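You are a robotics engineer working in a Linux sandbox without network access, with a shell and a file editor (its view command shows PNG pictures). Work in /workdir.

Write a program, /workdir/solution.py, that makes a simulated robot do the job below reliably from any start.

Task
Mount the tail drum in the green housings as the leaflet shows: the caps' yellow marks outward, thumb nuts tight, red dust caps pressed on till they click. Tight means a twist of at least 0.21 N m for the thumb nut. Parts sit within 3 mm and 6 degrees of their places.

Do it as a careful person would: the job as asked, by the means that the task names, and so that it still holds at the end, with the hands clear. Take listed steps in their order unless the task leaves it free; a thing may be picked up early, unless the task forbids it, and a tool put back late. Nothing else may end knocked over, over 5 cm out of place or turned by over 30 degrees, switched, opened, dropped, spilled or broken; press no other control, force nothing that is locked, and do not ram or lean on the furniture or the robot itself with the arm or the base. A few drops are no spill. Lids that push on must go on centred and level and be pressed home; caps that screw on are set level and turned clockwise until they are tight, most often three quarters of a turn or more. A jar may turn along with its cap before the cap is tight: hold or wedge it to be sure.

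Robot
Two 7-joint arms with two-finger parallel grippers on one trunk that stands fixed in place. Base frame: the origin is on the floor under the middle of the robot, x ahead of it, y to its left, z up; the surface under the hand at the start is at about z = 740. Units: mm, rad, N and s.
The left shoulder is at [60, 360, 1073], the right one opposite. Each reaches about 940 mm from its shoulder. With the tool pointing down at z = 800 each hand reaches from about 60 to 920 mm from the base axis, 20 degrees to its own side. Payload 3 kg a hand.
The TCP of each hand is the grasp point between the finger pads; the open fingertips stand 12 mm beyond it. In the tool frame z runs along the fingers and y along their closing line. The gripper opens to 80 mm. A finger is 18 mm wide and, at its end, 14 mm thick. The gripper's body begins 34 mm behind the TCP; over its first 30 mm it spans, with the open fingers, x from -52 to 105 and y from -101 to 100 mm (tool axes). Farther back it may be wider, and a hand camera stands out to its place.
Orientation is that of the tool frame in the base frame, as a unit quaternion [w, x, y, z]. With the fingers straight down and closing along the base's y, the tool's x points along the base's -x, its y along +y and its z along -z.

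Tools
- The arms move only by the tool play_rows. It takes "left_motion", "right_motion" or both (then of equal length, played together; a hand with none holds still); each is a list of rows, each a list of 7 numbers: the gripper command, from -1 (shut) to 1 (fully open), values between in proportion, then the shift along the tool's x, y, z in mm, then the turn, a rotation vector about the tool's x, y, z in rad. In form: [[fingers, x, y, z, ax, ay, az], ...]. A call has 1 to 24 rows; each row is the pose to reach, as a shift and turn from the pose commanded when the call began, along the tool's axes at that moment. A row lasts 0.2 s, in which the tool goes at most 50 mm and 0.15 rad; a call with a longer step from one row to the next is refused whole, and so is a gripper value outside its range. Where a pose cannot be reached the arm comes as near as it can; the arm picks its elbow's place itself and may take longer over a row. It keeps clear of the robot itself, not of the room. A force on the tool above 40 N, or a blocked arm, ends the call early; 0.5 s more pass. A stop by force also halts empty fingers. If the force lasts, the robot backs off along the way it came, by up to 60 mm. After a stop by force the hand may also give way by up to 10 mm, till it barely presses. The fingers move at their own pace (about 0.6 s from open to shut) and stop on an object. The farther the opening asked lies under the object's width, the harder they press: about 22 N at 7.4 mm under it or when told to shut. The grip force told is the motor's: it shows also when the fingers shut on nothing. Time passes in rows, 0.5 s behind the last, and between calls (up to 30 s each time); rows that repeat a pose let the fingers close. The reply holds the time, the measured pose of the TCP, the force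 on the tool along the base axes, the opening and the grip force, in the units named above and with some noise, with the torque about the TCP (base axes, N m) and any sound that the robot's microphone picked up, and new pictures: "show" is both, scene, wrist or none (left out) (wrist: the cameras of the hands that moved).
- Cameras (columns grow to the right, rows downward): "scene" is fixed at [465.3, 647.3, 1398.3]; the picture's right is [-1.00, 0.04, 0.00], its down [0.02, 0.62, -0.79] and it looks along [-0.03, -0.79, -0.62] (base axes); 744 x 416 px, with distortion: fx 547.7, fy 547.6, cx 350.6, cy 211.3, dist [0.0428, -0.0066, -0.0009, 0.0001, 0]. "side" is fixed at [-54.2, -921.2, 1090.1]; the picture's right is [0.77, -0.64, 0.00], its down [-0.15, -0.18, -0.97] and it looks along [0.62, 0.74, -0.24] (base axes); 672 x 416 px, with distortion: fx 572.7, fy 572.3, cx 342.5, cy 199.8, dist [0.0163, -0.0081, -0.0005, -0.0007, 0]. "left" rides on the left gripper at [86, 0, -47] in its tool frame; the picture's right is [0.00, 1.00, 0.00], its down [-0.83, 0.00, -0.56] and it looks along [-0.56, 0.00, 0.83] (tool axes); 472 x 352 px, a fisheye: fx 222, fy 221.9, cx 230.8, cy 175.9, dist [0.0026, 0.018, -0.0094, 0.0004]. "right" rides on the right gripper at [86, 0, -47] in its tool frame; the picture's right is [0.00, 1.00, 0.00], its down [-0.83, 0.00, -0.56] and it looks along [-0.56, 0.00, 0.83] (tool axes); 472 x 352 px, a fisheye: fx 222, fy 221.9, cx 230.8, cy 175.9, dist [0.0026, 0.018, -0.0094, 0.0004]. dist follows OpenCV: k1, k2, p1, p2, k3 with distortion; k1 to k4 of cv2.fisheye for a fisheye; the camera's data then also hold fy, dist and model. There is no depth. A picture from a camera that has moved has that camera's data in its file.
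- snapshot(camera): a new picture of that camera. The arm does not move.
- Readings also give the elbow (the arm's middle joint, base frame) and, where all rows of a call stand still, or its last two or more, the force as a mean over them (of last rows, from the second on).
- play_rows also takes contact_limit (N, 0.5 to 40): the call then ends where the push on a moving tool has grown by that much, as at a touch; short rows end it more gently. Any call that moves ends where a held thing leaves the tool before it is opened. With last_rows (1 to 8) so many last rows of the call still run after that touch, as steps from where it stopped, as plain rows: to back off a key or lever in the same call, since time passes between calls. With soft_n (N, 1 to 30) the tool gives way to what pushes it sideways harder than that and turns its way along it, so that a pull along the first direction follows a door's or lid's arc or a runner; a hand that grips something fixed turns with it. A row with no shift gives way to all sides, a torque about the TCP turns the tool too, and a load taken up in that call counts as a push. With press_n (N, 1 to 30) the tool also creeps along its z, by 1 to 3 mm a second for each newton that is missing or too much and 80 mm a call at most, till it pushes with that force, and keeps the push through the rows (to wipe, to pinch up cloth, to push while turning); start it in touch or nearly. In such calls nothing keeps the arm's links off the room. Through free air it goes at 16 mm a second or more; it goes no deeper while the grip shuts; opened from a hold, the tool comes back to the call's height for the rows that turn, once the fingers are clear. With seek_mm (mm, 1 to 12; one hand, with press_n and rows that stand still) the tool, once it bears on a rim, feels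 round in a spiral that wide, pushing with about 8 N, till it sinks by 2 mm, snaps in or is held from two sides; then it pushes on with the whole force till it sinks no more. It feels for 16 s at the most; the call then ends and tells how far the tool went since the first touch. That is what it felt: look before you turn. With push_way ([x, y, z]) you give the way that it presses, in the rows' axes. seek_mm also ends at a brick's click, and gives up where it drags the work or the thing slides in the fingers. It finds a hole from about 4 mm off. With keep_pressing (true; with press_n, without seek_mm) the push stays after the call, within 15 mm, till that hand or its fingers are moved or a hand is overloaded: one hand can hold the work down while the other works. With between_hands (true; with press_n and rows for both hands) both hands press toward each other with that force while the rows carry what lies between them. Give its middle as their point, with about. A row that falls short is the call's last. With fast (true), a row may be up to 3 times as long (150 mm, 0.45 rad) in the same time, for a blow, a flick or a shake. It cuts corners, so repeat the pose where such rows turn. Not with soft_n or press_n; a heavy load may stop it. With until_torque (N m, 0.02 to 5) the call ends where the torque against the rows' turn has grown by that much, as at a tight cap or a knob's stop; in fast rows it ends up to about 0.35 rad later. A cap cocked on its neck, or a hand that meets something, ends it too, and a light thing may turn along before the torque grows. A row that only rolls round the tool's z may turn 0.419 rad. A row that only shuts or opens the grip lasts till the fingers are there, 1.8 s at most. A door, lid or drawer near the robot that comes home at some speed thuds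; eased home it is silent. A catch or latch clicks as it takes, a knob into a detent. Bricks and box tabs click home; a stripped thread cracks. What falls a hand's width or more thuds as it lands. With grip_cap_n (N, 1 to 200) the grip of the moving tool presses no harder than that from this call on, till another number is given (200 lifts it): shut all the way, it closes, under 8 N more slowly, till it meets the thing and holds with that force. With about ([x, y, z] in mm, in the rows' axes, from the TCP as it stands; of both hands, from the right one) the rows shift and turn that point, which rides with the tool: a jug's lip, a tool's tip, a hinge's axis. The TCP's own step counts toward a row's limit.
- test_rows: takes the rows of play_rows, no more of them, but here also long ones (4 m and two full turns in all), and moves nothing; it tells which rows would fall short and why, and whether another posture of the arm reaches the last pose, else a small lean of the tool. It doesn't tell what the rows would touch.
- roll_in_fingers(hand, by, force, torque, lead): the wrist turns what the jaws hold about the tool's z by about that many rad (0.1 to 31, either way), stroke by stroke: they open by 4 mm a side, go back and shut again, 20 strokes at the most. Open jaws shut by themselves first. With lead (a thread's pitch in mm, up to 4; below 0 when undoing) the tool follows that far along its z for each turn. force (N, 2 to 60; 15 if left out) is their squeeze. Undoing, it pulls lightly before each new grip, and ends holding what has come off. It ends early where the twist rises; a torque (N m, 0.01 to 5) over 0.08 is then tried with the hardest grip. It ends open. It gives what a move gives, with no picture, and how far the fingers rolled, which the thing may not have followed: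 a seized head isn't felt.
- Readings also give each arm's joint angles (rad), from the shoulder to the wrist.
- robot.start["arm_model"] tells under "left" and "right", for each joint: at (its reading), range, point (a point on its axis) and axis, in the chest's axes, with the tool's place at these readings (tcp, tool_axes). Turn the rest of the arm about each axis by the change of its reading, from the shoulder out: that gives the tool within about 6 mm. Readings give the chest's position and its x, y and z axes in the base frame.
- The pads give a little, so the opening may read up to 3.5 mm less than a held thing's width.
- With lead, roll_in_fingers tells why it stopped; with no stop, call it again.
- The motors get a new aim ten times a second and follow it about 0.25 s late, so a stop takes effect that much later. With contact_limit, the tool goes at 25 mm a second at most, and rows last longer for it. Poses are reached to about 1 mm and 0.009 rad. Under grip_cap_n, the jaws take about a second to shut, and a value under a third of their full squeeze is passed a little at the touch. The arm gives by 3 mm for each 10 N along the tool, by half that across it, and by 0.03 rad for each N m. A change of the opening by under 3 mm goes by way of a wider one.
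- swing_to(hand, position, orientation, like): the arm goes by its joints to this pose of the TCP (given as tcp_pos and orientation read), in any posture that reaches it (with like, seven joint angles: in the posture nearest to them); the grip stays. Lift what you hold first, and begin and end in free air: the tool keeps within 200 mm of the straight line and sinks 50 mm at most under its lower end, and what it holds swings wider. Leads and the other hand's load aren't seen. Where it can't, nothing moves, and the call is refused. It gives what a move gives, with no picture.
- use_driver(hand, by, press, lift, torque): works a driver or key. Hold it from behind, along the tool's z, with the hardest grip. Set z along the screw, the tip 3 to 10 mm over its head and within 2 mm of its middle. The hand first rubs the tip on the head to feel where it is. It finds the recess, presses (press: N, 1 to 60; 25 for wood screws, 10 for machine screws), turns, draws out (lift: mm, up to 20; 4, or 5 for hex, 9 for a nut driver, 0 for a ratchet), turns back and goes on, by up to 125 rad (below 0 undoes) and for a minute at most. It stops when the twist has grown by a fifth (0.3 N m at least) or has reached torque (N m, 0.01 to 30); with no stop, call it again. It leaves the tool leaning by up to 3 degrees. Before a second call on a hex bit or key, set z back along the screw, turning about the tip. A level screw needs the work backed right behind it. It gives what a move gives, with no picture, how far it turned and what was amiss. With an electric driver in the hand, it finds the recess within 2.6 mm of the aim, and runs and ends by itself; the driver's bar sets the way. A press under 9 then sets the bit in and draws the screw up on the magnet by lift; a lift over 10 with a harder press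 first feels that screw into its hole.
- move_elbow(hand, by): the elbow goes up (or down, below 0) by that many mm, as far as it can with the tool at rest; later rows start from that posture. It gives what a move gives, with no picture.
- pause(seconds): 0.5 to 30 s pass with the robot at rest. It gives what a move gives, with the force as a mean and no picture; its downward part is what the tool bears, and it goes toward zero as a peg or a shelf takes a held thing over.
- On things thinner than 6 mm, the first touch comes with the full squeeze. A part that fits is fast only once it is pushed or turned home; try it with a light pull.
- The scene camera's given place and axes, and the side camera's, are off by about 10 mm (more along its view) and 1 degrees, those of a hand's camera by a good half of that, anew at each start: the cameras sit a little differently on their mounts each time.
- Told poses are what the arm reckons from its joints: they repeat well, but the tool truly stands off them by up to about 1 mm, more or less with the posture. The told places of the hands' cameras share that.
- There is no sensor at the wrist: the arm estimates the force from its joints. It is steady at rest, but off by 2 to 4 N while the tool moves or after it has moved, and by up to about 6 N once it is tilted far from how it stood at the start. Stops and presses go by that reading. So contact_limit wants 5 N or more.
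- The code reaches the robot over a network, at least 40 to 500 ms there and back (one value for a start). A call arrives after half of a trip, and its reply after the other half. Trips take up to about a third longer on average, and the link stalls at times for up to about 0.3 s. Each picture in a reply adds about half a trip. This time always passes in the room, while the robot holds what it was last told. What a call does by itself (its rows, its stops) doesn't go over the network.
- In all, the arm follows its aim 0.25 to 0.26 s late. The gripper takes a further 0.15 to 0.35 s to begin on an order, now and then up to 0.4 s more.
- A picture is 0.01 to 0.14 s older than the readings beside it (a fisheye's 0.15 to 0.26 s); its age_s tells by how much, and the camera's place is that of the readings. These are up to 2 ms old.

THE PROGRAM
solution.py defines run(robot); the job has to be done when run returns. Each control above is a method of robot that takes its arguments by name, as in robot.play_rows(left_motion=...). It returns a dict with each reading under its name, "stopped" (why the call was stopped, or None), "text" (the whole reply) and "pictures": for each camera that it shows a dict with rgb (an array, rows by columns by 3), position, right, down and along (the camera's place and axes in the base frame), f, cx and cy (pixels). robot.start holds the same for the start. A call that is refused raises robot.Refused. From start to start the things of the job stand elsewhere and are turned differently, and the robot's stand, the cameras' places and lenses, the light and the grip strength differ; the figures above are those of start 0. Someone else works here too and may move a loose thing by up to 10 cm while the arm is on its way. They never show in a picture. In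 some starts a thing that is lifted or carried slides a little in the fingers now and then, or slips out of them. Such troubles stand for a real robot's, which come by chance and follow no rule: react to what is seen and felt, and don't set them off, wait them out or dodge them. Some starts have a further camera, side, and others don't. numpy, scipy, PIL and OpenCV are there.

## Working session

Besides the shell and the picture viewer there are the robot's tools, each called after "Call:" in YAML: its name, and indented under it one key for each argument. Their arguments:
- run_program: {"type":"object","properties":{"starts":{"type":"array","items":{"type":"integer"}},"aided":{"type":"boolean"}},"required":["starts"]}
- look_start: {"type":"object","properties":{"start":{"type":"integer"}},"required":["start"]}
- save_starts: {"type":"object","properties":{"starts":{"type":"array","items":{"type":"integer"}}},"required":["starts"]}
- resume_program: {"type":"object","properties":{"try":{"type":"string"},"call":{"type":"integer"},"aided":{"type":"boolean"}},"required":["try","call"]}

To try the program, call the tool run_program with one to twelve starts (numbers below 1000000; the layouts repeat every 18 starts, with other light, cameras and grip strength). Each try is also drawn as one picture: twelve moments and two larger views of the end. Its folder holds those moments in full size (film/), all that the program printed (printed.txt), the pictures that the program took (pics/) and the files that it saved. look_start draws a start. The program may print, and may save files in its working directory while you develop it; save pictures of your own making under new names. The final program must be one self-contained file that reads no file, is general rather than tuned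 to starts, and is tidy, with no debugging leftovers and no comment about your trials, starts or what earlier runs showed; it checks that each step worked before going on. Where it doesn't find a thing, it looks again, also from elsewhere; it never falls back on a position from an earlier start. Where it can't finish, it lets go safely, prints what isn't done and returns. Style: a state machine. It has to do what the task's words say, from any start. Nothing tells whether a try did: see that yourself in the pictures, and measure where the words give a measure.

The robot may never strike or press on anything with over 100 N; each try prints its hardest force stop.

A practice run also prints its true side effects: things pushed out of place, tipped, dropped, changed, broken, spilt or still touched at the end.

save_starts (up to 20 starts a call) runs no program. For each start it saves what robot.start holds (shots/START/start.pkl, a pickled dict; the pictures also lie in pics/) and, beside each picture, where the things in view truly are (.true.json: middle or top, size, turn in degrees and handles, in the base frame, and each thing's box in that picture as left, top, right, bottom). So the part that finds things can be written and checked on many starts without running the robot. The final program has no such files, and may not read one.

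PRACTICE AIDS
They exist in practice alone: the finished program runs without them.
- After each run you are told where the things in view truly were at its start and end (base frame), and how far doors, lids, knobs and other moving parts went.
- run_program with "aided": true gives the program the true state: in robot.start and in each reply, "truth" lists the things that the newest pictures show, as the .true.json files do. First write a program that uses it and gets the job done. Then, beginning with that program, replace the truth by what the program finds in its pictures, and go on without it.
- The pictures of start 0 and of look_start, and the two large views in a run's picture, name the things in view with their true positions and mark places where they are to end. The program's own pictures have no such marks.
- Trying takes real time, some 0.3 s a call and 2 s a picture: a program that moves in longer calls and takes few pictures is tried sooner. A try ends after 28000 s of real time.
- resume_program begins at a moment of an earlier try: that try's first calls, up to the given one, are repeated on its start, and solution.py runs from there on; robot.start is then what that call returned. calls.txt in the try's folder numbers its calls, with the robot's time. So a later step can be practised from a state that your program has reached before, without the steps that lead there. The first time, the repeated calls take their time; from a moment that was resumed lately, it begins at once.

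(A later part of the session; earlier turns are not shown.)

```bash
cd /workdir && cat src/j_mount.py src/k_job.py
```

```text
# ---------------------------------------------------------------- work on the base

ALONG_AXIS = Pose.along((0, 0, 0), EY).R
SEAT_Y = {"drum": 0.0, "shaft": 0.0, "spacer": 51.0, "bearing": 71.0, "disc": GROOVE_Y}
QUARTERS = np.arange(4) * np.pi / 2
NUT_PITCH, NUT_GRIP = 1.25, 13.0    # per turn; the TCP's height over a nut that is being turned
THREAD_START = 7.7                  # a nut's height over its seat when it first meets the thread
TIGHT = 0.21                        # N m


@dataclass(frozen=True)
class Seat:
    """A part's place on the base; side is 1 for the left housing, stud is 1 for the far stud."""
    kind: str
    side: int = 0
    stud: int = 0

    def __str__(self):
        return " ".join(filter(None, [("", "left", "right")[self.side], ("", "far", "near")[self.stud], self.kind]))

    @property
    def pose(self):
        """In the base's axes."""
        if self.kind == "cap":
            return Pose([0, self.side * HOUSING_Y, 0], turn((self.side < 0) * np.pi * EZ))
        if self.kind == "nut":
            return Pose([self.stud * STUD_X, self.side * HOUSING_Y, FLANGE + SIZES["nut"][1]])
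        if self.kind == "dust cap":
            return Pose([0, self.side * HOUSING_Y, NIPPLE_TOP - 2.3])
        return Pose([0, self.side * SEAT_Y[self.kind], 0], ALONG_AXIS)


class Site:
    """One arm's work at one place on the base, guided by the base as that arm's camera sees it."""

    def __init__(self, hands, arm, place, yaws):
        self.bench, self.arm, self.place = hands.bench, arm, place
        self.views, self.held = [], arm.held and arm.held.pose
        self.bench.level_base()
        tools = [Pose(self.target.p + 30 * EZ, self.bench.base.R @ down(yaw)) for yaw in yaws]
        self.R = min(tools, key=lambda tool: self.bench.strain(arm, tool) + self.bench.blindness(tool(hand_points(40.0)))).R
        hands.make_way(arm, self.target.p)

    @property
    def target(self):
        return self.bench.base @ self.place

    def tool(self, height):
        """The tool's pose that has the held part, or else the TCP, this far over the place."""
        target = self.target.shifted(height * EZ)
        if not self.arm.held:
            return Pose(target.p, self.R)
        if self.arm.held.kind == "cap":
            return target @ self.held.inv
        axis = self.R @ self.held.axis
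        R = turn_between(axis * np.sign(axis @ target.axis), target.axis) @ self.R
        return Pose(target.p - R @ self.held.p, R)

    def look_at(self, height, carried=lambda view: []):
        """Goes to this height over the place, and renews the base's pose and the held part's."""
        arm, bench, goal = self.arm, self.bench, self.tool(height)
        near = arm.pose.near(goal.shifted((arm.pose.p - goal.p)[2] * EZ), 20, 12)
        view = arm.move(goal, step=20, look=True) if near else arm.travel(goal, look=True, step=35)
        if arm.held:
            self.held = arm.check_hold(view, carried(view))
        view.screens += carried(view)
        self.views = self.views[-1:] + [view]
        for views, reaches in ((self.views, (5, 4, 3, 2, 1.5, 1.5)), ([view], (14, 11, 8, 6, 4, 3, 2, 1.5))):
            seen = fit(BASE, bench.base, views, [reaches[0] / 2] * 2 + [1.5, 0.3, 0.3, reaches[0] / 8],
                       screens=bench.on_seats(), reaches=reaches)
            if seen.support > 0.42:
                bench.base, self.views = seen.pose, views
                return
        raise Trouble("the base is not seen where it was")

    def line_up(self, height):
        """Settles exactly over the place at this height."""
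        for _ in range(3):
            goal = self.tool(height)
            if norm((self.arm.pose.p - goal.p)[:2]) < 0.3:
                break
            self.arm.move(goal, step=10)

    def height(self):
        """How far the held part is over its place."""
        return ((self.arm.pose @ self.held).p - self.target.p)[2]

    def lower(self, enough, force=10.0, deepest=-3.0):
        """Lowers the held part until it bears, and feels round for the way in if that is too high."""
        arm = self.arm
        arm.feel(self.tool(deepest), force, slack=enough - deepest)
        if self.height() > enough:
            arm.play([arm.pose] * 2, press_n=force, seek_mm=3)
        if self.height() > enough:
            stuck = self.height()
            self.leave()
            raise Trouble(f"the {arm.held.kind} stopped {stuck:.0f} mm over its seat")

    def leave(self):
        self.arm.move(self.arm.pose.shifted(60 * EZ), step=15)

    def find(self, seat, spread, shift=(0, 0, 0)):
        """How far a part is off its seat in the latest view, along the base's axes; None if it is not there."""
        base = self.bench.base
        seen = fit(SHAPES[seat.kind], base @ seat.pose.shifted(shift), self.views[-1:], spread, base.R,
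                   self.bench.on_seats(but=seat) + [(BASE, base)])
        return base.inv(seen.pose.p) - seat.pose.p if seen.support > 0.45 else None

    def confirm(self, seat, height, spread, within=2.5):
        """Looks whether a part sits on its seat, and notes it as mounted."""
        for extra in (0, 25):
            self.look_at(height + extra)
            off = self.find(seat, spread)
            if off is not None and norm(off) < within:
                self.bench.mounted.add(seat)
                return
        raise Trouble(f"the {seat} is not seen on its seat")


def seat_drum(hands, stack):
    """Lowers the drum with its bearings into the housings."""
    arm = stack.holder
    stack.feeder.travel(stack.feeder.home, arm.pose.p[2] - 10)
    between_lips = (stack.rings["bearing", NEAR] + stack.rings["bearing", FAR]) / 2
    site = Site(hands, arm, Seat("drum").pose.shifted(arm.sign * between_lips * EY), [-arm.sign * np.pi / 2])
    arm.travel(site.tool(150), arm.pose.p[2], step=30)
    for height in (80, 28):
        site.look_at(height, lambda view: stack.pieces(stack.drum_pose(view), "drum"))
    site.line_up(25)
    site.lower(2.5)
    arm.let_go()
    site.leave()
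    hands.bench.mounted |= {Seat("shaft")} | {Seat(kind, side) for kind in RINGS for side in (-1, 1)}


def confirm_drum(hands, arm):
    site = Site(hands, arm, Seat("drum").pose, [-arm.sign * np.pi / 2])
    site.confirm(Seat("drum"), 70, [0.5, 3, 2, 1, 0.01, 1], within=6)


def push_bearing(hands, arm, side):
    """Pushes a bearing, and the shaft's end with it, in against the housing's lip to clear the groove."""
    seat = Seat("bearing", side)
    site = Site(hands, arm, Pose([0, side * (SHAFT_END + FINGER_SIDE), 7.5]), [-side * np.pi / 2, side * np.pi / 2][:1 + (arm.sign != side)])
    arm.set_opening(0)
    site.look_at(55)
    for force in (12, 16, 20):
        outward = side * hands.bench.base.R[:, 1]
        beside = 14 * outward
        arm.move(site.tool(30).shifted(beside), step=15)
        arm.feel(site.tool(0).shifted(beside))
        arm.feel(site.tool(0).shifted(-2 * outward), force, slack=5)
        arm.move(arm.pose.shifted(5 * outward))
        site.look_at(55)
        off = site.find(seat, [0.3, 3, 0.3, 0.3, 0.3, 0.3], shift=side * EY)
        if off is not None and side * off[1] < 1.2:
            return
    raise Trouble(f"the {seat} does not go in against its lip")


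def mount_disc(hands, arm, seat):
    """Sets the disc into its groove until the fingers meet the bearing, and lets it settle."""
    site = Site(hands, arm, seat.pose, [0, np.pi])
    for height in (85, 48):
        site.look_at(height)
    site.line_up(46)
    site.lower(10, TOUCH, deepest=2)
    arm.let_go(2.5)
    site.leave()
    site.confirm(seat, 70, [1, 1, 3, 2, 0.01, 2])


def mount_cap(hands, arm, seat):
    """Lowers the cap over both studs, its yellow marks outward."""
    site = Site(hands, arm, seat.pose, [0, np.pi])
    for height in (85, STUD_TOP + 7):
        site.look_at(height)
    site.line_up(STUD_TOP + 4)
    site.lower(2.5)
    arm.let_go(3)
    site.leave()
    site.confirm(seat, 90, [1, 1, 2, 2, 2, 2], within=3)
    if marks_outward(site.target, site.views[-1:]).R[:, 1] @ site.target.R[:, 1] < 0:
        hands.bench.mounted.remove(seat)
        raise Trouble(f"the marks of the {seat} face inward")


def start_nut(hands, arm, seat):
    """Sets the nut on its stud, down to where the thread begins."""
    site = Site(hands, arm, seat.pose, QUARTERS)
    for height in (65, 23):
        site.look_at(height)
    site.line_up(19)
    site.lower(THREAD_START + 3, 8)
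    arm.let_go()
    hands.bench.mounted.add(seat)


def tighten_nut(hands, arm, seat):
    """Runs a nut down and turns it until the wrist feels more than the twist that is asked for.

    The fingers begin across their former grip, which squares a nut that has tipped between them.
    """
    bench = hands.bench
    across = heading(bench.base.R.T @ arm.pose.R[:, 1])
    site = Site(hands, arm, seat.pose, [across, across + np.pi])
    arm.set_opening(42)
    site.look_at(THREAD_START + NUT_GRIP + 12)

    def nut_offset(expected):
        site.views = [arm.look()]
        found = [site.find(seat, [1, 1, 2.5, 2, 2, 0.01], shift=height * EZ) for height in (THREAD_START, 3.5, 0)]
        return np.median([off for off in found if off is not None] or [expected * EZ], 0)

    def reach_round(off):
        centre = bench.base(seat.pose.p + off * [1, 1, 0]) + (NUT_GRIP + np.clip(off[2], 0, 4)) * EZ
        arm.feel(Pose(centre, down(heading(-arm.pose.R[:, 0]))))

    def roll(by, torque):
        """Turns the nut; gives the twist that it was felt to bear, or zero."""
        reply = hands.link.call("roll_in_fingers", hand=arm.side, by=float(by), force=60, torque=torque, lead=NUT_PITCH)
        arm.set_opening(2 * (SIZES["nut"][0] + PLAY))
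        stopped = reply["stopped"] or ""
        slipped = re.search(r"at about ([\d.]+) N m", stopped)
        return torque if "torque asked" in stopped else float(slipped[1]) if slipped else 0.0

    off = nut_offset(THREAD_START)
    reach_round(off)
    arm.fingers(0)
    if arm.width < SIZES["nut"][0] + 6:
        bench.mounted.remove(seat)
        arm.fingers(42)
        raise Trouble(f"the {seat} is not on its stud")
    for _ in range(7):
        twist = roll(min(31, 2 * np.pi * max(off[2], 0) / NUT_PITCH + 4), TIGHT + 0.05)
        off = nut_offset(max(off[2] - 3.3, 0))
        if twist > TIGHT + 0.01 and off[2] < 2:
            roll(1.2, 2 * TIGHT)
            site.leave()
            return
        reach_round(off)
    site.leave()
    raise Trouble(f"the {seat} does not come tight")


def mount_dust_cap(hands, arm, seat):
    """Presses the dust cap onto the nipple until it snaps."""
    site = Site(hands, arm, seat.pose, QUARTERS)
    for height in (60, 20):
        site.look_at(height)
    site.line_up(15)
    hands.link.sounds = ""
    site.lower(4, 12)
    if not hands.link.snapped:
        arm.feel(site.tool(-8), 20, slack=10)
    if not hands.link.snapped and site.height() > 1:
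        site.leave()
        raise Trouble(f"the {seat} did not click")
    arm.let_go()
    site.leave()
    site.confirm(seat, 40, [1, 1, 3, 2, 2, 0.01])


# ---------------------------------------------------------------- the job

SIDES = (1, -1)
NUTS = [Seat("nut", side, stud) for side in SIDES for stud in (-1, 1)]
TRIES_PER_STEP, TRIES_IN_ALL = 4, 20


class State(Enum):
    SURVEY = "finding the base and the parts"
    DRUM = "taking up the drum"
    SHAFT = "putting the shaft through the drum"
    RINGS = "putting on the spacers and bearings"
    SEAT = "setting the drum into the housings"
    DISCS = "fitting the end discs"
    CAPS = "fitting the caps"
    NUTS = "fitting and tightening the thumb nuts"
    DUST_CAPS = "pressing on the dust caps"
    INSPECT = "the last look at the work"
    RECOVER = "looking round again"
    FINISH = "letting go and clearing the hands"
    END = "nothing"


class Job:
    """The state machine: each state does one piece of work, checks it, and names the next state."""

    def __init__(self, robot):
        self.hands = Hands(robot)
        self.stack = Stack(self.hands)
        self.tight, self.inspected, self.troubles = set(), False, []
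        self.states = {
            State.SURVEY: self.survey, State.DRUM: self.take_drum, State.SHAFT: self.insert_shaft,
            State.RINGS: self.thread_ring, State.SEAT: self.seat_drum, State.DISCS: self.fit_disc,
            State.CAPS: self.fit_cap, State.NUTS: self.fit_nut, State.DUST_CAPS: self.fit_dust_cap,
            State.INSPECT: self.inspect, State.RECOVER: self.recover, State.FINISH: self.finish,
        }

    def run(self):
        state = State.SURVEY
        while state is not State.END:
            try:
                state = self.states[state]() or self.due()
            except Trouble as trouble:
                print(f"While {state.value}: {trouble}.")
                state = self.after_trouble(state)

    def after_trouble(self, state):
        self.troubles.append((self.due(), self.progress()))
        if state is State.FINISH:
            return State.END
        if self.troubles.count(self.troubles[-1]) > TRIES_PER_STEP or len(self.troubles) > TRIES_IN_ALL:
            return State.FINISH
        return State.RECOVER if self.hands.bench else State.SURVEY

    # ---- what is done and what is left

    def progress(self):
        bench = self.hands.bench
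        return len(bench.mounted) + len(self.tight) if bench and bench.mounted else len(self.stack.rings)

    def empty_seats(self, kind):
        return [Seat(kind, side) for side in SIDES if Seat(kind, side) not in self.hands.bench.mounted]

    def left_to_do(self):
        """The states whose work is not done, in the leaflet's order."""
        bench, stack = self.hands.bench, self.stack
        if bench is None:
            return [state for state in State if state not in (State.RECOVER, State.FINISH, State.END)]
        loose = Seat("shaft") not in bench.mounted
        open_work = {
            State.DRUM: loose and not stack.holder.holds("drum"),
            State.SHAFT: loose and stack.shaft is None,
            State.RINGS: loose and len(stack.rings) < 4,
            State.SEAT: Seat("drum") not in bench.mounted,
            State.DISCS: self.empty_seats("disc"),
            State.CAPS: self.empty_seats("cap"),
            State.NUTS: len(self.tight) < len(NUTS),
            State.DUST_CAPS: self.empty_seats("dust cap"),
            State.INSPECT: not self.inspected,
        }
        return [state for state, is_open in open_work.items() if is_open]

    def due(self):
        return (self.left_to_do() + [State.FINISH])[0]

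    def still_loose(self):
        """How many parts of each kind should lie on the bench."""
        used = [seat.kind for seat in self.hands.bench.mounted] + [arm.held.kind for arm in self.hands.arms if arm.held]
        if "shaft" not in used:
            used += [kind for kind, _ in self.stack.rings] + ["shaft"] * (self.stack.shaft is not None)
        return {kind: count - used.count(kind) for kind, count in COUNTS.items()}

    def arms_for(self, seat):
        """The arms that can work at this seat with ease, that of its own side first."""
        arms = sorted(self.hands.arms, key=lambda arm: -arm.sign * seat.side)
        tool = Pose(self.hands.bench.base(seat.pose.p) + 20 * EZ, DOWN)
        return arms[:1] + [arm for arm in arms[1:] if arm.stretch(tool) < FULL_STRETCH - 35]

    # ---- the states

    def survey(self):
        base = self.hands.locate_base()
        self.hands.calibrate(base)
        self.hands.bench = Bench(base)
        self.hands.look_round(self.hands.arms, COUNTS)

    def take_drum(self):
        hands, stack = self.hands, self.stack
        for kind in ("shaft", *RINGS):
            if len(hands.bench.lying(kind)) < self.still_loose()[kind]:
                raise Trouble(f"a {kind} is not in sight")
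            for part in hands.bench.lying(kind):
                hands.bring_near(part, stack.feeder, gone=hands.bench.lying("drum") + hands.bench.lying("shaft"))
        hands.fetch("drum", [stack.holder])
        stack.present()

    def insert_shaft(self):
        self.hands.fetch("shaft", [self.stack.feeder])
        self.stack.insert_shaft()

    def thread_ring(self):
        stack = self.stack
        kind, end = next(place for place in RING_ORDER if place not in stack.rings)
        stack.set_shaft()
        self.hands.fetch(kind, [stack.feeder], lambda part: end == FAR or not part.upright)
        stack.thread(end)

    def seat_drum(self):
        if self.stack.holder.holds("drum"):
            seat_drum(self.hands, self.stack)
        confirm_drum(self.hands, self.stack.holder)

    def fit_disc(self):
        """The first disc then backs its bearing while the second bearing is pushed in."""
        seat = self.empty_seats("disc")[0]
        arms = self.arms_for(seat)
        for arm in [arm for arm in arms if not arm.held][:1]:
            push_bearing(self.hands, arm, seat.side)
        mount_disc(self.hands, self.hands.fetch("disc", arms), seat)

    def fit_cap(self):
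        seat = self.empty_seats("cap")[0]
        mount_cap(self.hands, self.hands.fetch("cap", self.arms_for(seat)), seat)

    def fit_nut(self):
        seat = next(seat for seat in NUTS if seat not in self.tight)
        arm = self.arms_for(seat)[0]
        if seat not in self.hands.bench.mounted:
            arm = self.hands.fetch("nut", self.arms_for(seat))
            start_nut(self.hands, arm, seat)
        tighten_nut(self.hands, arm, seat)
        self.tight.add(seat)

    def fit_dust_cap(self):
        seat = self.empty_seats("dust cap")[0]
        mount_dust_cap(self.hands, self.hands.fetch("dust cap", self.arms_for(seat)), seat)

    def inspect(self):
        """Looks over each housing; what is not on its seat becomes open work again."""
        mounted = self.hands.bench.mounted
        for side in SIDES:
            arm = self.arms_for(Seat("cap", side))[0]
            site = Site(self.hands, arm, Seat("cap", side).pose, [-side * np.pi / 2])
            arm.set_opening(80)
            for seat in [seat for seat in mounted if seat.side == side and seat.kind in ("nut", "dust cap")]:
                mounted.remove(seat)
                self.tight.discard(seat)
                site.confirm(seat, 100, [1, 1, 2, 2, 2, 0.01], within=3)
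                self.tight |= {seat} & set(NUTS)
        self.inspected = True

    def recover(self):
        """Lifts the hands clear and looks anew for the base and for the parts that are left."""
        hands, stack = self.hands, self.stack
        hands.stand_clear()
        if stack.holder.holds("drum"):
            wanted = {kind: count for kind, count in self.still_loose().items() if kind in ("shaft", *RINGS)}
            hands.look_round([stack.feeder], wanted, len(self.troubles))
        else:
            self.stack = Stack(hands)
            hands.look_round(hands.arms, self.still_loose(), len(self.troubles))

    def finish(self):
        left = self.left_to_do()
        print("Not done: " + "; ".join(state.value for state in left) + "." if left else "The tail drum is mounted.")
        self.hands.stand_clear()
        for arm in reversed(self.hands.arms):
            if arm.held:
                self.hands.put_down(arm, arm)
            arm.travel(arm.home)
        return State.END


def run(robot):
    Job(robot).run()
```

```bash
cd /workdir && cat hook.py dev.py br.py lc.py; cat src/c_parts.py
```

```text
# ---- development hooks
import pickle, time, traceback
np.set_printoptions(precision=2,suppress=True,linewidth=170)
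LOG={'views':[],'notes':[],'calls':0}
def pz(p): return (p.p.copy(),p.R.copy())
_look=Arm.look
def look(self):
    new=self.sighting[0] is not self.link.reply
    v=_look(self)
    if new:
        v.n=len(LOG['views'])
        LOG['views'].append(dict(side=self.side,call=LOG['calls'],jpg=cv2.imencode('.png',v.rgb.astype(np.uint8))[1],told=pz(v.told),pose=pz(v.pose),tool=pz(v.tool),width=self.width,focal=v.focal,centre=v.centre,dist=v.dist))
    return v
Arm.look=look
_call=Link.call
def call(self,control,**a):
    r=_call(self,control,**a)
    extra=[l for l in r['text'].split('\n') if l and not l.startswith(('left_','right_','time_s','chest','left joints','right joints','pictures','stops so far'))]
    if r['stopped'] or extra or control=='swing_to': print('   [%d t%.0f]'%(LOG['calls'],r['time_s']),control,(r['stopped'] or '').replace('the force on the tool changed by as much as was asked','TOUCH').split(';')[0],[e[:200] for e in extra if not r['stopped'] or r['stopped'] not in e])
    return r
Link.call=call
_fit=fit
def fit(shape,guess,views,*a,**k):
    f=_fit(shape,guess,views,*a,**k)
    name=[n for n,s in SHAPES.items() if s is shape] or ['base' if shape is BASE else '?']
    if LOG.get('on',True): LOG['notes'].append((name[0],[getattr(v,'n',-1) for v in views],pz(guess),pz(f.pose),f.support,f.count))
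    return f
def save(): pickle.dump(LOG,open('log.pkl','wb'))
_ch=Arm.check_hold
def check_hold(self,view,screens=()):
    k=self.held.pose; LOG['on']=False; h=_ch(self,view,screens); LOG['on']=True
    r=fit(self.held.shape,view.tool@h,[View.bare(view)],[2.5,1,2.5,.3,3,.5],view.tool.R,screens,reaches=(2,1.5)); f=view.tool.inv@r.pose
    if self.held.kind!='drum' or k is not self.held.pose: print('   hold v%d'%view.n,self.held.kind,'SLID' if k is not self.held.pose else '',k.p,'firm',h.p-k.p,'free',f.p-k.p,'ax',(h.axis*np.sign(h.axis@k.axis)-k.axis)/DEG,'%.2f'%r.support)
    return h
Arm.check_hold=check_hold
import copy
def bare(v): w=copy.copy(v); w.screens=v.screens[:1]; return w
View.bare=staticmethod(bare)
_pick=Hands.pick
def pick(self,g):
    p=g.part.pose; ok=_pick(self,g); print('pick',g.arm.side,g.part.kind,'cost %.1f'%g.cost,ok,g.part.pose.p,'moved',g.part.pose.p-p.p,'merit %.2f'%g.part.merit,'w',g.arm.width,g.arm.held and g.arm.held.pose.p,'t%.0f'%self.link.reply['time_s']); return ok
Hands.pick=pick
import io,os
class Counting:
    def __init__(s,r): s.r=r; s.n=0
    def __getattr__(s,k):
        v=getattr(s.r,k)
        if k in('start','Refused'): return v
        def f(**a):
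            s.n+=1; LOG['calls']=s.n; return v(**a)
        return f
def named():
    d={('g',k):v for k,v in globals().items() if isinstance(v,(type,Shape)) and getattr(v,'__module__','')==Pose.__module__}
    d.update({('s',k):v for k,v in SHAPES.items()}); d.update({('t',k):v for k,v in TRAYS.items()}); d['robot',]=LOG['robot']; return d
View.__getstate__=lambda s:{k:(v.astype(np.uint8) if k=='rgb' else v) for k,v in s.__dict__.items() if k not in('opponent','tints','clear','bare_wood')}
def _ss(s,d): s.__dict__.update(d); s.rgb=s.rgb.astype(np.float32)
View.__setstate__=_ss
def checkpoint(name,obj):
    ids={id(v):k for k,v in named().items()}
    class P(pickle.Pickler):
        def persistent_id(s,o): return ids.get(id(o)) or (('reply',) if isinstance(o,dict) and 'time_s' in o else None)
    P(open('ck_%d.pkl'%LOG['robot'].n,'wb')).dump(obj)
def restore(path):
    d=named(); d['reply',]=LOG['robot'].start
    class U(pickle.Unpickler):
        def persistent_load(s,k): return d[k]
    LOG['robot'].n=int(path.split('_')[-1][:-4])
    o=U(open(path,'rb')).load()
    H=o[0] if isinstance(o,tuple) else o
    H=getattr(H,'hands',H)
    for a in H.arms: a.sighting=None,None
    return o
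_run=globals().get('run')
def run(robot):
    LOG['robot']=Counting(robot)
    try: globals().get('main',_run)(LOG['robot'])
    except Exception: traceback.print_exc(file=__import__('sys').stdout)
    LOG.pop('robot'); save(); print(' '*3000)
# ---- development prints and checkpoints
def wrap_(cls,name,after):
    old=getattr(cls,name)
    def f(self,*a,**k):
        r=old(self,*a,**k); after(self,r,*a,**k); return r
    f.__name__=name; setattr(cls,name,f)
def T_(H): return H.link.reply['time_s']
wrap_(Site,'look_at',lambda s,r,*a,**k: print('   base v%d'%s.views[-1].n,s.bench.base.p,'%.2f'%(heading(s.bench.base.R[:,0])/DEG),'%.2f'%LOG['notes'][-1][4],len(s.views)))
wrap_(Site,'lower',lambda s,r,*a,**k: print('   lowered',s.arm.held.kind,'%.1f'%s.height()))
wrap_(Site,'find',lambda s,r,seat,*a,**k: print('   find v%d'%s.views[-1].n,seat,r,'%.2f'%LOG['notes'][-1][4]))
_lk=likeness; CC=[]
def likeness(a,b): r=_lk(a,b); CC.append(r); return r
wrap_(Stack,'near_end_shift',lambda s,r: print('   near v%d'%s.holder.look().n,r,'shaft %.1f'%s.shaft))
def ts(s,r,b): print('   tip v%d'%s.holder.look().n,r,'%.2f@%d'%(max(CC),np.argmax(CC)-6)); CC.clear()
wrap_(Stack,'tip_stayed',ts)
wrap_(Arm,'can_go',lambda s,r,g: r or print('UNREACHABLE',s.side,g[-1].p,re.sub(r'hand would fall short: row[ 0-9,]*','',LOG['asked'])[:200]))
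wrap_(Link,'ask',lambda s,r,*a,**k: LOG.__setitem__('asked',r.get('text','')))
wrap_(Stack,'note_miss',lambda s,r: print('MISS',s.feeder.held.kind,s.misses))
wrap_(Stack,'aim',lambda s,r,*a: print('   aim mismatch',s.mismatch))
wrap_(Stack,'thread',lambda s,r,*a: print('   rings',{k:round(float(v),1) for k,v in s.rings.items()}))
wrap_(Hands,'put_down',lambda s,r,*a: print('FERRY put down',s.bench.loose[-1].kind,s.bench.loose[-1].pose.p))
wrap_(Hands,'calibrate',lambda s,r,*a: print('calib',[a.camera_error.p for a in s.arms]))
_ts=Bench.take_stock
def take_stock(s,*a):
    LOG['on']=False; _ts(s,*a); LOG['on']=True
    print('stock',s.base.p,' '.join('%s(%d,%d,%d)%.2f'%(p.kind,*p.pose.p,p.merit) for p in s.loose))
Bench.take_stock=take_stock
_fa=Bench.find_again
def find_again(s,p,v):
    LOG['on']=False; r=_fa(s,p,v); LOG['on']=True; print('AGAIN',p.kind,p.pose.p,'->',r and (r.pose.p,r.pose.axis,round(r.merit,2))); return r
Bench.find_again=find_again
def truth_(H): return ' '.join('%s(%d,%d,%d|%d,%s)'%(t['name'].split()[-1],*t['centre'],t['yaw'],t.get('tilt')) for t in H.link.reply.get('truth',[]))
def job_run(self,state=State.SURVEY):
    while state is not State.END:
        print('STATE',state.name,'t%.0f'%T_(self.hands),'call',LOG['robot'].n,'j',[[round(x,1) for x in a.reading('joint angles')[:3]] for a in self.hands.arms])
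        if state is not State.SURVEY: checkpoint(state.name,(self.hands,self,state))
        try: state=self.states[state]() or self.due()
        except Trouble as trouble:
            print(f"TROUBLE While {state.value}: {trouble}.",'t%.0f'%T_(self.hands),'call',LOG['robot'].n,'views',len(LOG['views'])); print('   truth',truth_(self.hands))
            state=self.after_trouble(state)
Job.run=job_run
RESUME=None
def main(robot):
    if RESUME:
        H,J,state=restore(RESUME); J.run(state)
    else: Job(robot).run()
import sys,glob,re
W=int(sys.argv[2]) if len(sys.argv)>2 else 150
for d in sorted(glob.glob('/workdir/runs/'+sys.argv[1]+'*'),key=lambda d:(d.split('/')[-1][:3],int(d.split('start')[-1]))):
    L=[l.rstrip() for l in open(d+'/printed.txt') if l.strip()]
    st=[l for l in L if l.startswith('STATE')]
    print('==',d.split('/')[-1],st[-1].split(' j ')[0] if st else '', 'picks',sum(l.startswith('pick') for l in L),'failed',sum(l.startswith('pick') and ' False ' in l for l in L))
    n={}
    for i,l in enumerate(L):
        m=re.search(r'^(TROUBLE|While|Not done|The tail|FERRY|UNREACH|MISS|AGAIN|Traceback|\w*Error)|SLID|heard: (?!snap)|above|blocked',l)
        if m:
            n[m[0]]=n.get(m[0],0)+1
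            if n[m[0]]<=(7 if m[0]=='TROUBLE' else 4): print('  ',l[:W if m[0]!='FERRY' else 60])
    print('   counts',n)
# load a checkpoint offline: J=lc('024_start3',14)
from dv import *; load(globals()); exec(open('/workdir/dv2.py').read())
import sys as _s
_src=open('/workdir/hook.py').read()
exec(_src[_src.index('def named'):_src.index('_run=globals')])
class _R:
    start=pickle.load(open('/workdir/shots/0/start.pkl','rb')); Refused=Exception
LOG={'robot':_R()}
def lc(run,n):
    import types
    m=types.ModuleType('x')
    d=named(); d['reply',]=LOG['robot'].start
    class U(pickle.Unpickler):
        def persistent_load(s,k): return d[k]
        def find_class(s,mod,name): return globals()[name] if name in globals() and mod not in('numpy','builtins') and not mod.startswith('numpy') else super().find_class(mod,name)
    return U(open(f'/workdir/runs/{run}/ck_{n}.pkl','rb')).load()


# ---------------------------------------------------------------- the parts of the kit

AXIS_HEIGHT = 44.0                  # of the drum's axis and the housings' tops, over the bench
HOUSING_Y, STUD_X, STUD_TOP = 75.8, 46.0, 37.5
GROOVE_Y = 83.3
FLANGE, NIPPLE_TOP = 22.0, 45.5     # over the cap's foot


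def base_shape():
    """The plate with both housings; the origin is the middle of the drum's axis, which is y."""
    shape, floor = Shape(), -38.0
    inner, outer = HOUSING_Y - 16, HOUSING_Y + 16
    shape.box([-70, -115, -AXIS_HEIGHT], [70, 115, floor])
    shape.line(*[[70 * a, 115 * b, floor] for a, b in ((1, 1), (1, -1), (-1, -1), (-1, 1), (1, 1))])
    outline = ((58, inner), (13.7, inner), (13.7, 64), (20.2, 64), (20.2, 79), (23.2, 79), (23.2, 87.6),
               (20.2, 87.6), (20.2, outer), (58, outer), (58, inner))
    for b in (-1, 1):
        shape.box([-58, b * inner, floor], [58, b * outer, -23.2])
        for radius, y in ((13.7, inner), (13.7, 64), (20.2, 79), (20.2, 87.6), (20.2, outer)):
            shape.arc([0, b * y, 0], radius, EX, -EZ, 0, np.pi)
        for y in (inner, outer):
            shape.line([-58, b * y, 0], [-58, b * y, floor], [58, b * y, floor], [58, b * y, 0])
        for a in (-1, 1):
            shape.box([a * 20.2, b * inner, floor], [a * 58, b * outer, 0])
            shape.line(*[[a * x, b * y, 0] for x, y in outline])
            shape.line([a * 58, b * inner, floor], [a * 58, b * outer, floor])
            shape.cylinder(4, 0, STUD_TOP, 0.8, at=(a * STUD_X, b * HOUSING_Y), rims=(1,))
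    return shape


def cap_shape():
    """A housing cap; the origin is the middle of its foot, the yellow marks are on its +y side."""
    shape, hump = Shape(), 31.0
    start = np.arcsin(FLANGE / hump)
    waist = hump * np.cos(start)
    for a in (-1, 1):
        shape.box([a * 20, -16, 0], [a * 58, 16, FLANGE]).arc([a * STUD_X, 0, FLANGE], 4.55)
        shape.line(*[[a * x, y, FLANGE] for x, y in ((waist, -16), (58, -16), (58, 16), (waist, 16), (waist, -16))])
        shape.line([a * 21, -16, 0], [a * 58, -16, 0], [a * 58, 16, 0], [a * 21, 16, 0])
        shape.line([a * 58, 11.5, FLANGE], [a * 25, 11.5, FLANGE], [a * 25, 16, FLANGE])
        shape.arc([0, a * 16, 0], hump, EX, EZ, start, np.pi - start)
        for y in (-16, 16):
            shape.line([a * 58, y, 0], [a * 58, y, FLANGE])
    shape.box([-21, -16, 14], [21, 16, 22.5]).box([-13, -16, 20], [13, 16, 28.5])
    return shape.cylinder(3.1, 36, NIPPLE_TOP, 1, rims=(1,))


def hand_shape(opening):
    """The gripper in its tool's axes."""
    shape, gap = Shape(), opening / 2
    for side in (-1, 1):
        for thick, near, far, low, high in ((9, 0, 14, -10, 12), (9, 3, 19, -17, -9), (10, 8, 26, -25, -16),
                                            (12, 14, 32, -36, -24)):
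            shape.box([-thick, side * (gap + near), low], [thick, side * (gap + far), high])
    return shape.box([-33, -101, -34], [33, 101, -110]).box([-52, -35, -34], [33, 35, -110])


CAMERA_BODY = Shape().box([30, -32, -34], [105, 32, -85])
BASE = base_shape()
LEAFLET = Shape().box([0, -212, 0], [120, 212, 300]).line([0, -212, 300], [0, -212, 0], [0, 212, 0], [0, 212, 300])
LEAFLET_LEAN = 28 * DEG
SIZES = {"drum": (28, 38.2), "shaft": (8, 78), "spacer": (13, 12.5), "bearing": (20, 7), "disc": (23, 4),
         "cap": (58, 16), "nut": (14, 7.5), "dust cap": (7, 8)}     # radius and half length
SHAPES = {
    "drum": Shape().cylinder(28, -38.2, 38.2, 2).ring(22.3, -38.2, 38.2).ring(8, -38.2, 38.2),
    "shaft": Shape().cylinder(8, -78, 78, 1.4, rims=()).ring(8, -76, 76).ring(6.8, -78, 78),
    "spacer": Shape().cylinder(13, -12.5, 12.5, 1.2, rims=()).ring(13, -11.3, 11.3).ring(11.8, -12.5, 12.5)
    .ring(9.4, -12.5, 12.5),
    "bearing": Shape().cylinder(20, -7, 7, 0.75).ring(16.7, -7, 7).ring(11.35, -7, 7).ring(9.25, -7, 7),
    "disc": Shape().cylinder(22.7, -4, 4),
    "cap": cap_shape(),
    "nut": Shape().cylinder(14, -2.5, 7.5, 0.6).ring(4.45, 7.5).cylinder(8, -7.5, -2.5, rims=(0,)),
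    "dust cap": Shape().cylinder(6.9, -8, 6).cylinder(4.5, 6, 8, rims=(1,)),
}
```

```bash
cd /workdir && grep -v '^ *$' runs/026_start29/printed.txt | cut -c1-260 | awk '/STATE SEAT/{f=1} f' | head -50; echo ......; grep -v '^ *$' runs/026_start24/printed.txt | cut -c1-260 | awk '/STATE CAPS/{f=1} f' | head -80
```

```text
STATE SEAT t297 call 138 j [[2.2, -1.6, -1.7], [-0.1, 0.4, 0.3]]
   [141 t306] play_rows  ['left hand out of reach, approached as far as the arm can: row 18 (row 18: joint 1 at its end (1 is at the shoulder); short by 5.0 mm and 0.07 rad)']
TROUBLE While setting the drum into the housings: the left hand did not get to where it was sent. t306 call 142 views 78
   truth drum(501,-99,960|113,165) shaft(501,-98,959|113,168) spacer(522,-150,959|-67,173) bearing(530,-168,959|113,172) disc(353,74,780|-91,0) cap(487,75,763|102,0) spacer(482,-52,959|-67,156) bearing(474,-34,959|-67,157) disc(355,-442,780|-92,0) cap(477,-403
STATE RECOVER t306 call 142 j [[2.9, -1.3, -1.6], [-0.4, -0.6, 0.1]]
stock [ 509.82 -131.07  784.17] disc(353,74,779)0.61 disc(355,-444,779)0.58 cap(477,-404,740)0.56 cap(487,74,739)0.54 nut(350,231,747)0.62 nut(522,224,747)0.60 nut(626,-110,747)0.48 nut(288,-327,747)0.46 dust cap(454,-272,748)0.51 dust cap(371,227,747)0.43
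STATE SEAT t317 call 147 j [[2.6, -1.3, -1.6], [-0.6, -0.3, 0.3]]
   [150 t322] play_rows  ['left hand out of reach, approached as far as the arm can: row 5 (row 5: joint 1 at its end (1 is at the shoulder); short by 19.0 mm and 0.087 rad)']
TROUBLE While setting the drum into the housings: the left hand did not get to where it was sent. t322 call 150 views 82
   truth drum(507,-90,960|97,180) shaft(507,-89,959|97,173) spacer(514,-145,959|-83,167) bearing(517,-164,959|97,168) disc(353,74,780|-91,0) cap(487,75,763|102,0) spacer(501,-40,959|-83,174) bearing(498,-20,959|-83,176) disc(355,-442,780|-92,0) cap(477,-403,76
STATE RECOVER t322 call 150 j [[2.9, -1.3, -1.6], [-0.5, -0.6, 0.1]]
stock [ 509.88 -130.43  784.14] disc(353,74,779)0.61 disc(355,-444,779)0.58 cap(477,-404,740)0.56 cap(487,74,739)0.54 nut(350,231,747)0.62 nut(522,224,747)0.60 nut(626,-110,747)0.48 nut(288,-327,747)0.46 dust cap(454,-272,748)0.51 dust cap(371,227,747)0.43
STATE SEAT t332 call 155 j [[2.6, -1.3, -1.5], [-0.7, -0.6, 0.3]]
   [158 t338] play_rows  ['left hand out of reach, approached as far as the arm can: row 3 (row 3: joint 1 at its end (1 is at the shoulder); short by 6.0 mm and 0.017 rad)']
TROUBLE While setting the drum into the housings: the left hand did not get to where it was sent. t338 call 158 views 86
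   truth drum(509,-93,960|92,175) shaft(509,-91,960|92,167) spacer(511,-148,959|-88,161) bearing(512,-167,959|92,163) disc(353,74,780|-91,0) cap(487,75,763|102,0) spacer(508,-42,959|-88,180) bearing(507,-22,959|-88,179) disc(355,-442,780|-92,0) cap(477,-403,76
STATE RECOVER t338 call 158 j [[2.9, -1.3, -1.6], [-0.6, -0.6, 0.2]]
stock [ 510.   -130.39  784.16] disc(353,74,779)0.61 disc(355,-444,779)0.58 cap(477,-404,740)0.56 cap(487,74,739)0.54 nut(350,231,747)0.62 nut(522,224,747)0.60 nut(626,-110,747)0.48 nut(288,-327,747)0.46 dust cap(454,-272,748)0.51 dust cap(371,227,747)0.43
STATE SEAT t348 call 163 j [[2.6, -1.3, -1.5], [-0.8, -0.4, 0.5]]
   [164 t351] swing_to  []
   [167 t355] play_rows  ['left hand out of reach, approached as far as the arm can: row 3 (row 3: joint 1 at its end (1 is at the shoulder); short by 5.0 mm and 0.0 rad)']
TROUBLE While setting the drum into the housings: the left hand did not get to where it was sent. t355 call 167 views 90
   truth drum(511,-94,960|91,173) shaft(511,-92,960|91,163) spacer(511,-149,960|-89,157) bearing(512,-168,960|91,158) disc(353,74,780|-91,0) cap(487,75,763|102,0) spacer(510,-43,959|-89,175) bearing(510,-23,959|-89,174) disc(355,-442,780|-92,0) cap(477,-403,76
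STATE RECOVER t355 call 167 j [[2.9, -1.2, -1.6], [-0.1, -0.6, -0.2]]
stock [ 510.17 -130.27  784.15] disc(353,74,779)0.61 disc(355,-444,779)0.58 cap(477,-404,740)0.56 cap(487,74,739)0.54 nut(350,231,747)0.62 nut(522,224,747)0.60 nut(626,-110,747)0.48 nut(288,-327,747)0.46 dust cap(454,-272,748)0.51 dust cap(371,227,747)0.43
STATE SEAT t365 call 172 j [[2.6, -1.2, -1.5], [-0.2, -0.3, -0.1]]
   [175 t370] play_rows  ['left hand out of reach, approached as far as the arm can: row 3 (row 3: joint 1 at its end (1 is at the shoulder); short by 5.0 mm and 0.0 rad)']
TROUBLE While setting the drum into the housings: the left hand did not get to where it was sent. t370 call 175 views 94
   truth drum(511,-93,960|90,173) shaft(511,-92,960|90,161) spacer(511,-148,959|-90,154) bearing(511,-168,959|90,157) disc(353,74,780|-91,0) cap(487,75,763|102,0) spacer(510,-43,959|-90,173) bearing(510,-23,959|-90,172) disc(355,-442,780|-92,0) cap(477,-403,76
STATE FINISH t370 call 175 j [[2.9, -1.2, -1.6], [-0.2, -0.6, -0.2]]
Not done: setting the drum into the housings; fitting the end discs; fitting the caps; fitting and tightening the thumb nuts; pressing on the dust caps; the last look at the work.
TROUBLE While letting go and clearing the hands: there is no room to set the drum down. t388 call 181 views 98
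   truth drum(609,106,837|150,172) shaft(608,107,836|150,161) spacer(658,78,836|-30,152) bearing(675,68,836|150,155) disc(353,74,780|-91,0) cap(487,75,763|102,0) spacer(566,132,836|-30,171) bearing(549,141,836|-30,172) disc(355,-442,780|-92,0) cap(477,-403,763
......
STATE CAPS t432 call 219 j [[-0.4, -0.6, 0.1], [0.5, 0.4, 0.2]]
   [226 t448] play_rows stopped in row 4 (left hand): the force on the tool passed its limit at 40 N (the readings are from after the stop) []
TROUBLE While fitting the caps: the cap slipped out of the fingers. t448 call 226 views 103
   truth drum(510,71,783|-90,19) shaft(510,70,783|90,157) spacer(510,20,783|90,169) bearing(510,-1,784|-90,163) disc(510,153,784|-90,2) cap(279,357,763|-180,0) spacer(510,122,783|-90,172) bearing(510,141,784|-90,170) disc(510,-13,784|-89,7) cap(470,-164,763|3,
STATE RECOVER t448 call 226 j [[0.4, 0.8, 0.5], [-0.1, -0.6, -0.4]]
   [227 t449] play_rows stopped in row 1 (left hand): the held thing left the tool []
TROUBLE While looking round again: a move was stopped in row 1 (left hand): the held thing left the tool; the commanded pose is now the measured one. t449 call 227 views 103
   truth drum(510,71,783|-90,19) shaft(510,70,783|90,157) spacer(510,20,783|90,169) bearing(510,-1,784|-90,163) disc(510,153,784|-90,2) cap(279,357,763|-180,0) spacer(510,122,783|-90,172) bearing(510,141,784|-90,170) disc(510,-13,784|-89,7) cap(470,-164,763|3,
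STATE RECOVER t449 call 227 j [[0.4, 0.8, 0.5], [-0.1, -0.6, -0.4]]
stock [510.56  70.32 784.11] cap(279,357,740)0.60 cap(471,-163,739)0.53 nut(484,290,747)0.65 nut(636,76,747)0.58 nut(622,24,747)0.55 nut(531,-155,747)0.49 dust cap(484,250,748)0.65 dust cap(623,-74,747)0.60
STATE CAPS t464 call 233 j [[-0.1, -0.5, 0.6], [0.1, -0.6, 0.1]]
pick left cap cost 0.2 True [ 470.49 -163.68  739.88] moved [-0.82 -0.48 -0.07] merit 0.66 w 32.0 [-0.43  0.   28.24] t479
   hold v113 cap  [-0.43  0.   28.24] firm [-0.02  0.6   0.07] free [-0.05  0.57  0.06] ax [0.16 0.01 0.  ] 0.70
   base v113 [509.69  70.69 784.51] 0.00 0.71 1
   hold v114 cap  [-0.43  0.   28.24] firm [0.07 0.56 0.1 ] free [0.06 0.52 0.11] ax [ 0.12 -0.    0.  ] 0.68
   base v114 [509.77  70.85 784.7 ] -0.03 0.70 2
   [247 t491] play_rows stopped in row 9 (left hand): TOUCH []
   lowered cap -0.6
   base v115 [509.84  71.07 784.73] -0.09 0.63 2
   find v115 left cap [ 0.19  0.41 -0.8 ] 0.71
STATE CAPS t496 call 250 j [[-0.2, 0.2, 0.6], [-0.1, -0.6, -0.2]]
UNREACHABLE right [279.47 357.33 768.01] right (row 19: the arm would meet the other arm; short by 43.0 mm and 0.07 rad; another posture of the arm reaches the last pose)
pick right cap cost 5.1 False [279.47 357.33 740.01] moved [0. 0. 0.] merit 0.60 w 13.1 None t500
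UNREACHABLE right [279.47 357.33 768.01] right (row 13: the arm would meet the robot's body; short by 7.0 mm and 0.855 rad; another posture of the arm reaches the last pose)
pick right cap cost 6.8 False [279.47 357.33 740.01] moved [0. 0. 0.] merit 0.60 w 13.1 None t500
UNREACHABLE right [279.47 357.33 768.01] right (row 19: the arm would meet the other arm; short by 43.0 mm and 0.07 rad; another posture of the arm reaches the last pose)
pick right cap cost 10.1 False [279.47 357.33 740.01] moved [0. 0. 0.] merit 0.60 w 13.1 None t500
UNREACHABLE right [279.47 357.33 768.01] right (row 13: the arm would meet the robot's body; short by 7.0 mm and 0.855 rad; another posture of the arm reaches the last pose)
pick right cap cost 11.8 False [279.47 357.33 740.01] moved [0. 0. 0.] merit 0.60 w 13.1 None t500
pick right cap cost 11.2 True [281.45 356.58 739.47] moved [ 1.98 -0.75 -0.54] merit 0.51 w 32.0 [ 5.83  0.   28.38] t514
   [263 t517] play_rows  ['right hand out of reach, approached as far as the arm can: row 3 (row 3: the arm would meet the other arm; short by 13.0 mm and 0.0 rad)']
TROUBLE While fitting the caps: the right hand did not get to where it was sent. t518 call 264 views 119
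   truth drum(510,71,783|-90,19) shaft(510,70,783|90,157) spacer(510,20,783|90,169) bearing(510,-1,784|-90,162) disc(510,154,784|-90,2) cap(281,357,892|180,0) spacer(510,122,783|-90,172) bearing(510,142,784|-90,170) disc(510,-13,784|-90,7) cap(510,147,807|90,0
STATE RECOVER t518 call 264 j [[-0.4, -0.6, 0.2], [0.7, 0.9, 0.7]]
   [265 t519] play_rows  ['right hand out of reach, approached as far as the arm can: row 1 (row 1: the arm would meet the other arm; short by 13.0 mm and 0.0 rad)']
   [266 t519] play_rows  ['right hand out of reach, approached as far as the arm can: row 1 (row 1: the arm would meet the other arm; short by 13.0 mm and 0.0 rad)']
TROUBLE While looking round again: the right hand did not get to where it was sent. t519 call 266 views 119
   truth drum(510,71,783|-90,19) shaft(510,70,783|90,157) spacer(510,20,783|90,169) bearing(510,-1,784|-90,162) disc(510,154,784|-90,2) cap(281,357,892|180,0) spacer(510,122,783|-90,172) bearing(510,142,784|-90,170) disc(510,-13,784|-90,7) cap(510,147,807|90,0
STATE RECOVER t519 call 266 j [[-0.4, -0.6, 0.2], [0.7, 0.9, 0.7]]
   [267 t520] play_rows  ['right hand out of reach, approached as far as the arm can: row 1 (row 1: the arm would meet the other arm; short by 13.0 mm and 0.0 rad)']
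   [268 t521] play_rows  ['right hand out of reach, approached as far as the arm can: row 1 (row 1: the arm would meet the other arm; short by 13.0 mm and 0.0 rad)']
TROUBLE While looking round again: the right hand did not get to where it was sent. t521 call 268 views 119
   truth drum(510,71,783|-90,19) shaft(510,70,783|90,157) spacer(510,20,783|90,169) bearing(510,-1,784|-90,162) disc(510,154,784|-90,2) cap(281,357,892|180,0) spacer(510,122,783|-90,172) bearing(510,142,784|-90,170) disc(510,-13,784|-90,7) cap(510,147,807|90,0
STATE RECOVER t521 call 268 j [[-0.4, -0.6, 0.2], [0.7, 0.9, 0.7]]
   [269 t522] play_rows  ['right hand out of reach, approached as far as the arm can: row 1 (row 1: the arm would meet the other arm; short by 13.0 mm and 0.0 rad)']
   [270 t522] play_rows  ['right hand out of reach, approached as far as the arm can: row 1 (row 1: the arm would meet the other arm; short by 13.0 mm and 0.0 rad)']
TROUBLE While looking round again: the right hand did not get to where it was sent. t522 call 270 views 119
   truth drum(510,71,783|-90,19) shaft(510,70,783|90,157) spacer(510,20,783|90,169) bearing(510,-1,784|-90,162) disc(510,154,784|-90,2) cap(281,357,892|180,0) spacer(510,122,783|-90,172) bearing(510,142,784|-90,170) disc(510,-13,784|-90,7) cap(510,147,807|90,0
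STATE RECOVER t522 call 270 j [[-0.4, -0.6, 0.2], [0.7, 0.9, 0.7]]
   [271 t523] play_rows  ['right hand out of reach, approached as far as the arm can: row 1 (row 1: the arm would meet the other arm; short by 13.0 mm and 0.0 rad)']
   [272 t524] play_rows  ['right hand out of reach, approached as far as the arm can: row 1 (row 1: the arm would meet the other arm; short by 13.0 mm and 0.0 rad)']
TROUBLE While looking round again: the right hand did not get to where it was sent. t524 call 272 views 119
   truth drum(510,71,783|-90,19) shaft(510,70,783|90,157) spacer(510,20,783|90,169) bearing(510,-1,784|-90,162) disc(510,154,784|-90,2) cap(281,357,892|180,0) spacer(510,122,783|-90,172) bearing(510,142,784|-90,170) disc(510,-13,784|-90,7) cap(510,147,807|90,0
STATE FINISH t524 call 272 j [[-0.4, -0.6, 0.2], [0.7, 0.9, 0.7]]
Not done: fitting the caps; fitting and tightening the thumb nuts; pressing on the dust caps; the last look at the work.
   [273 t525] play_rows  ['right hand out of reach, approached as far as the arm can: row 1 (row 1: the arm would meet the other arm; short by 13.0 mm and 0.0 rad)']
   [274 t526] play_rows  ['right hand out of reach, approached as far as the arm can: row 1 (row 1: the arm would meet the other arm; short by 13.0 mm and 0.0 rad)']
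TROUBLE While letting go and clearing the hands: the right hand did not get to where it was sent. t526 call 274 views 119
   truth drum(510,71,783|-90,19) shaft(510,70,783|90,157) spacer(510,20,783|90,169) bearing(510,-1,784|-90,162) disc(510,154,784|-90,2) cap(281,357,892|180,0) spacer(510,122,783|-90,172) bearing(510,142,784|-90,170) disc(510,-13,784|-90,7) cap(510,147,807|90,0
```

```bash
cd /workdir && ls runs/026_start29 | head -30; head -c 1500 runs/026_start29/calls.txt; tail -n 22 runs/026_start29/calls.txt | cut -c1-300
```

```text
calls.txt
ck_111.pkl
ck_138.pkl
ck_14.pkl
ck_142.pkl
ck_147.pkl
ck_150.pkl
ck_155.pkl
ck_158.pkl
ck_163.pkl
ck_167.pkl
ck_172.pkl
ck_175.pkl
ck_34.pkl
ck_51.pkl
ck_74.pkl
ck_93.pkl
film
film.png
log.pkl
pics
printed.txt
solution.py
1 2.0 s play_rows
2 5.7 s play_rows
3 7.5 s play_rows
4 11.0 s play_rows
5 13.0 s play_rows
6 16.6 s play_rows
7 18.4 s play_rows
8 21.9 s play_rows
9 23.9 s play_rows
10 33.1 s play_rows
11 34.2 s play_rows
12 36.4 s play_rows
13 38.9 s play_rows
14 41.1 s play_rows
15 54.8 s play_rows
16 55.0 s test_rows
17 58.1 s play_rows
18 59.1 s play_rows
19 62.8 s play_rows
20 64.2 s play_rows
21 65.7 s play_rows
22 69.1 s play_rows
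23 71.0 s play_rows
24 72.5 s play_rows
25 74.0 s play_rows
26 75.6 s play_rows
27 75.9 s test_rows
28 80.2 s play_rows
29 81.2 s play_rows
30 84.9 s play_rows
31 86.9 s play_rows
32 88.4 s play_rows
33 93.9 s play_rows
34 96.0 s play_rows
35 97.7 s play_rows
36 97.9 s test_rows
37 101.3 s play_rows
38 102.4 s play_rows
39 106.1 s play_rows
40 107.7 s play_rows
41 109.1 s play_rows
42 114.6 s play_rows
43 115.8 s play_rows
44 117.5 s play_rows
45 119.7 s play_rows
46 121.4 s play_rows
47 124.7 s play_rows
48 126.4 s play_rows
49 130.0 s play_rows
50 131.5 s play_rows
51 133.2 s play_rows
52 133.4 s snapshot
53 136.1 s play_rows
54 137.6 s play_rows
55 140.3 s play_rows
56 142.0 s play_rows
57 142.2 s snapshot
58 142.5 s test_rows
59 147.4 s play_rows
60 148.4 s play_rows
61 152.3 s play_rows
62 153.8 s play_rows
63 155.3 s play_rows
64 160.4 s play_rows
65 160.6 s snapshot
66 162.8 s play_rows
67 164.5 s play_rows
68 167.1 s play_rows
69 168.6 s play_rows
70 168.8 s snapshot
71 171.9 s play_rows
72 172.1 s snapshot
73 173.7 s play_rows
74 175.4 s play_rows160 341.3 s play_rows
161 343.4 s play_rows
162 345.8 s play_rows
163 347.9 s play_rows
164 351.1 s swing_to
165 352.8 s play_rows
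166 353.6 s play_rows
167 354.9 s play_rows
168 356.2 s play_rows
169 358.5 s play_rows
170 360.6 s play_rows
171 363.0 s play_rows
172 365.1 s play_rows
173 368.2 s play_rows
174 369.0 s play_rows
175 370.3 s play_rows
176 371.2 s play_rows
177 374.0 s play_rows
178 376.5 s play_rows
179 382.3 s play_rows
180 383.2 s play_rows
181 387.7 s play_rows
```

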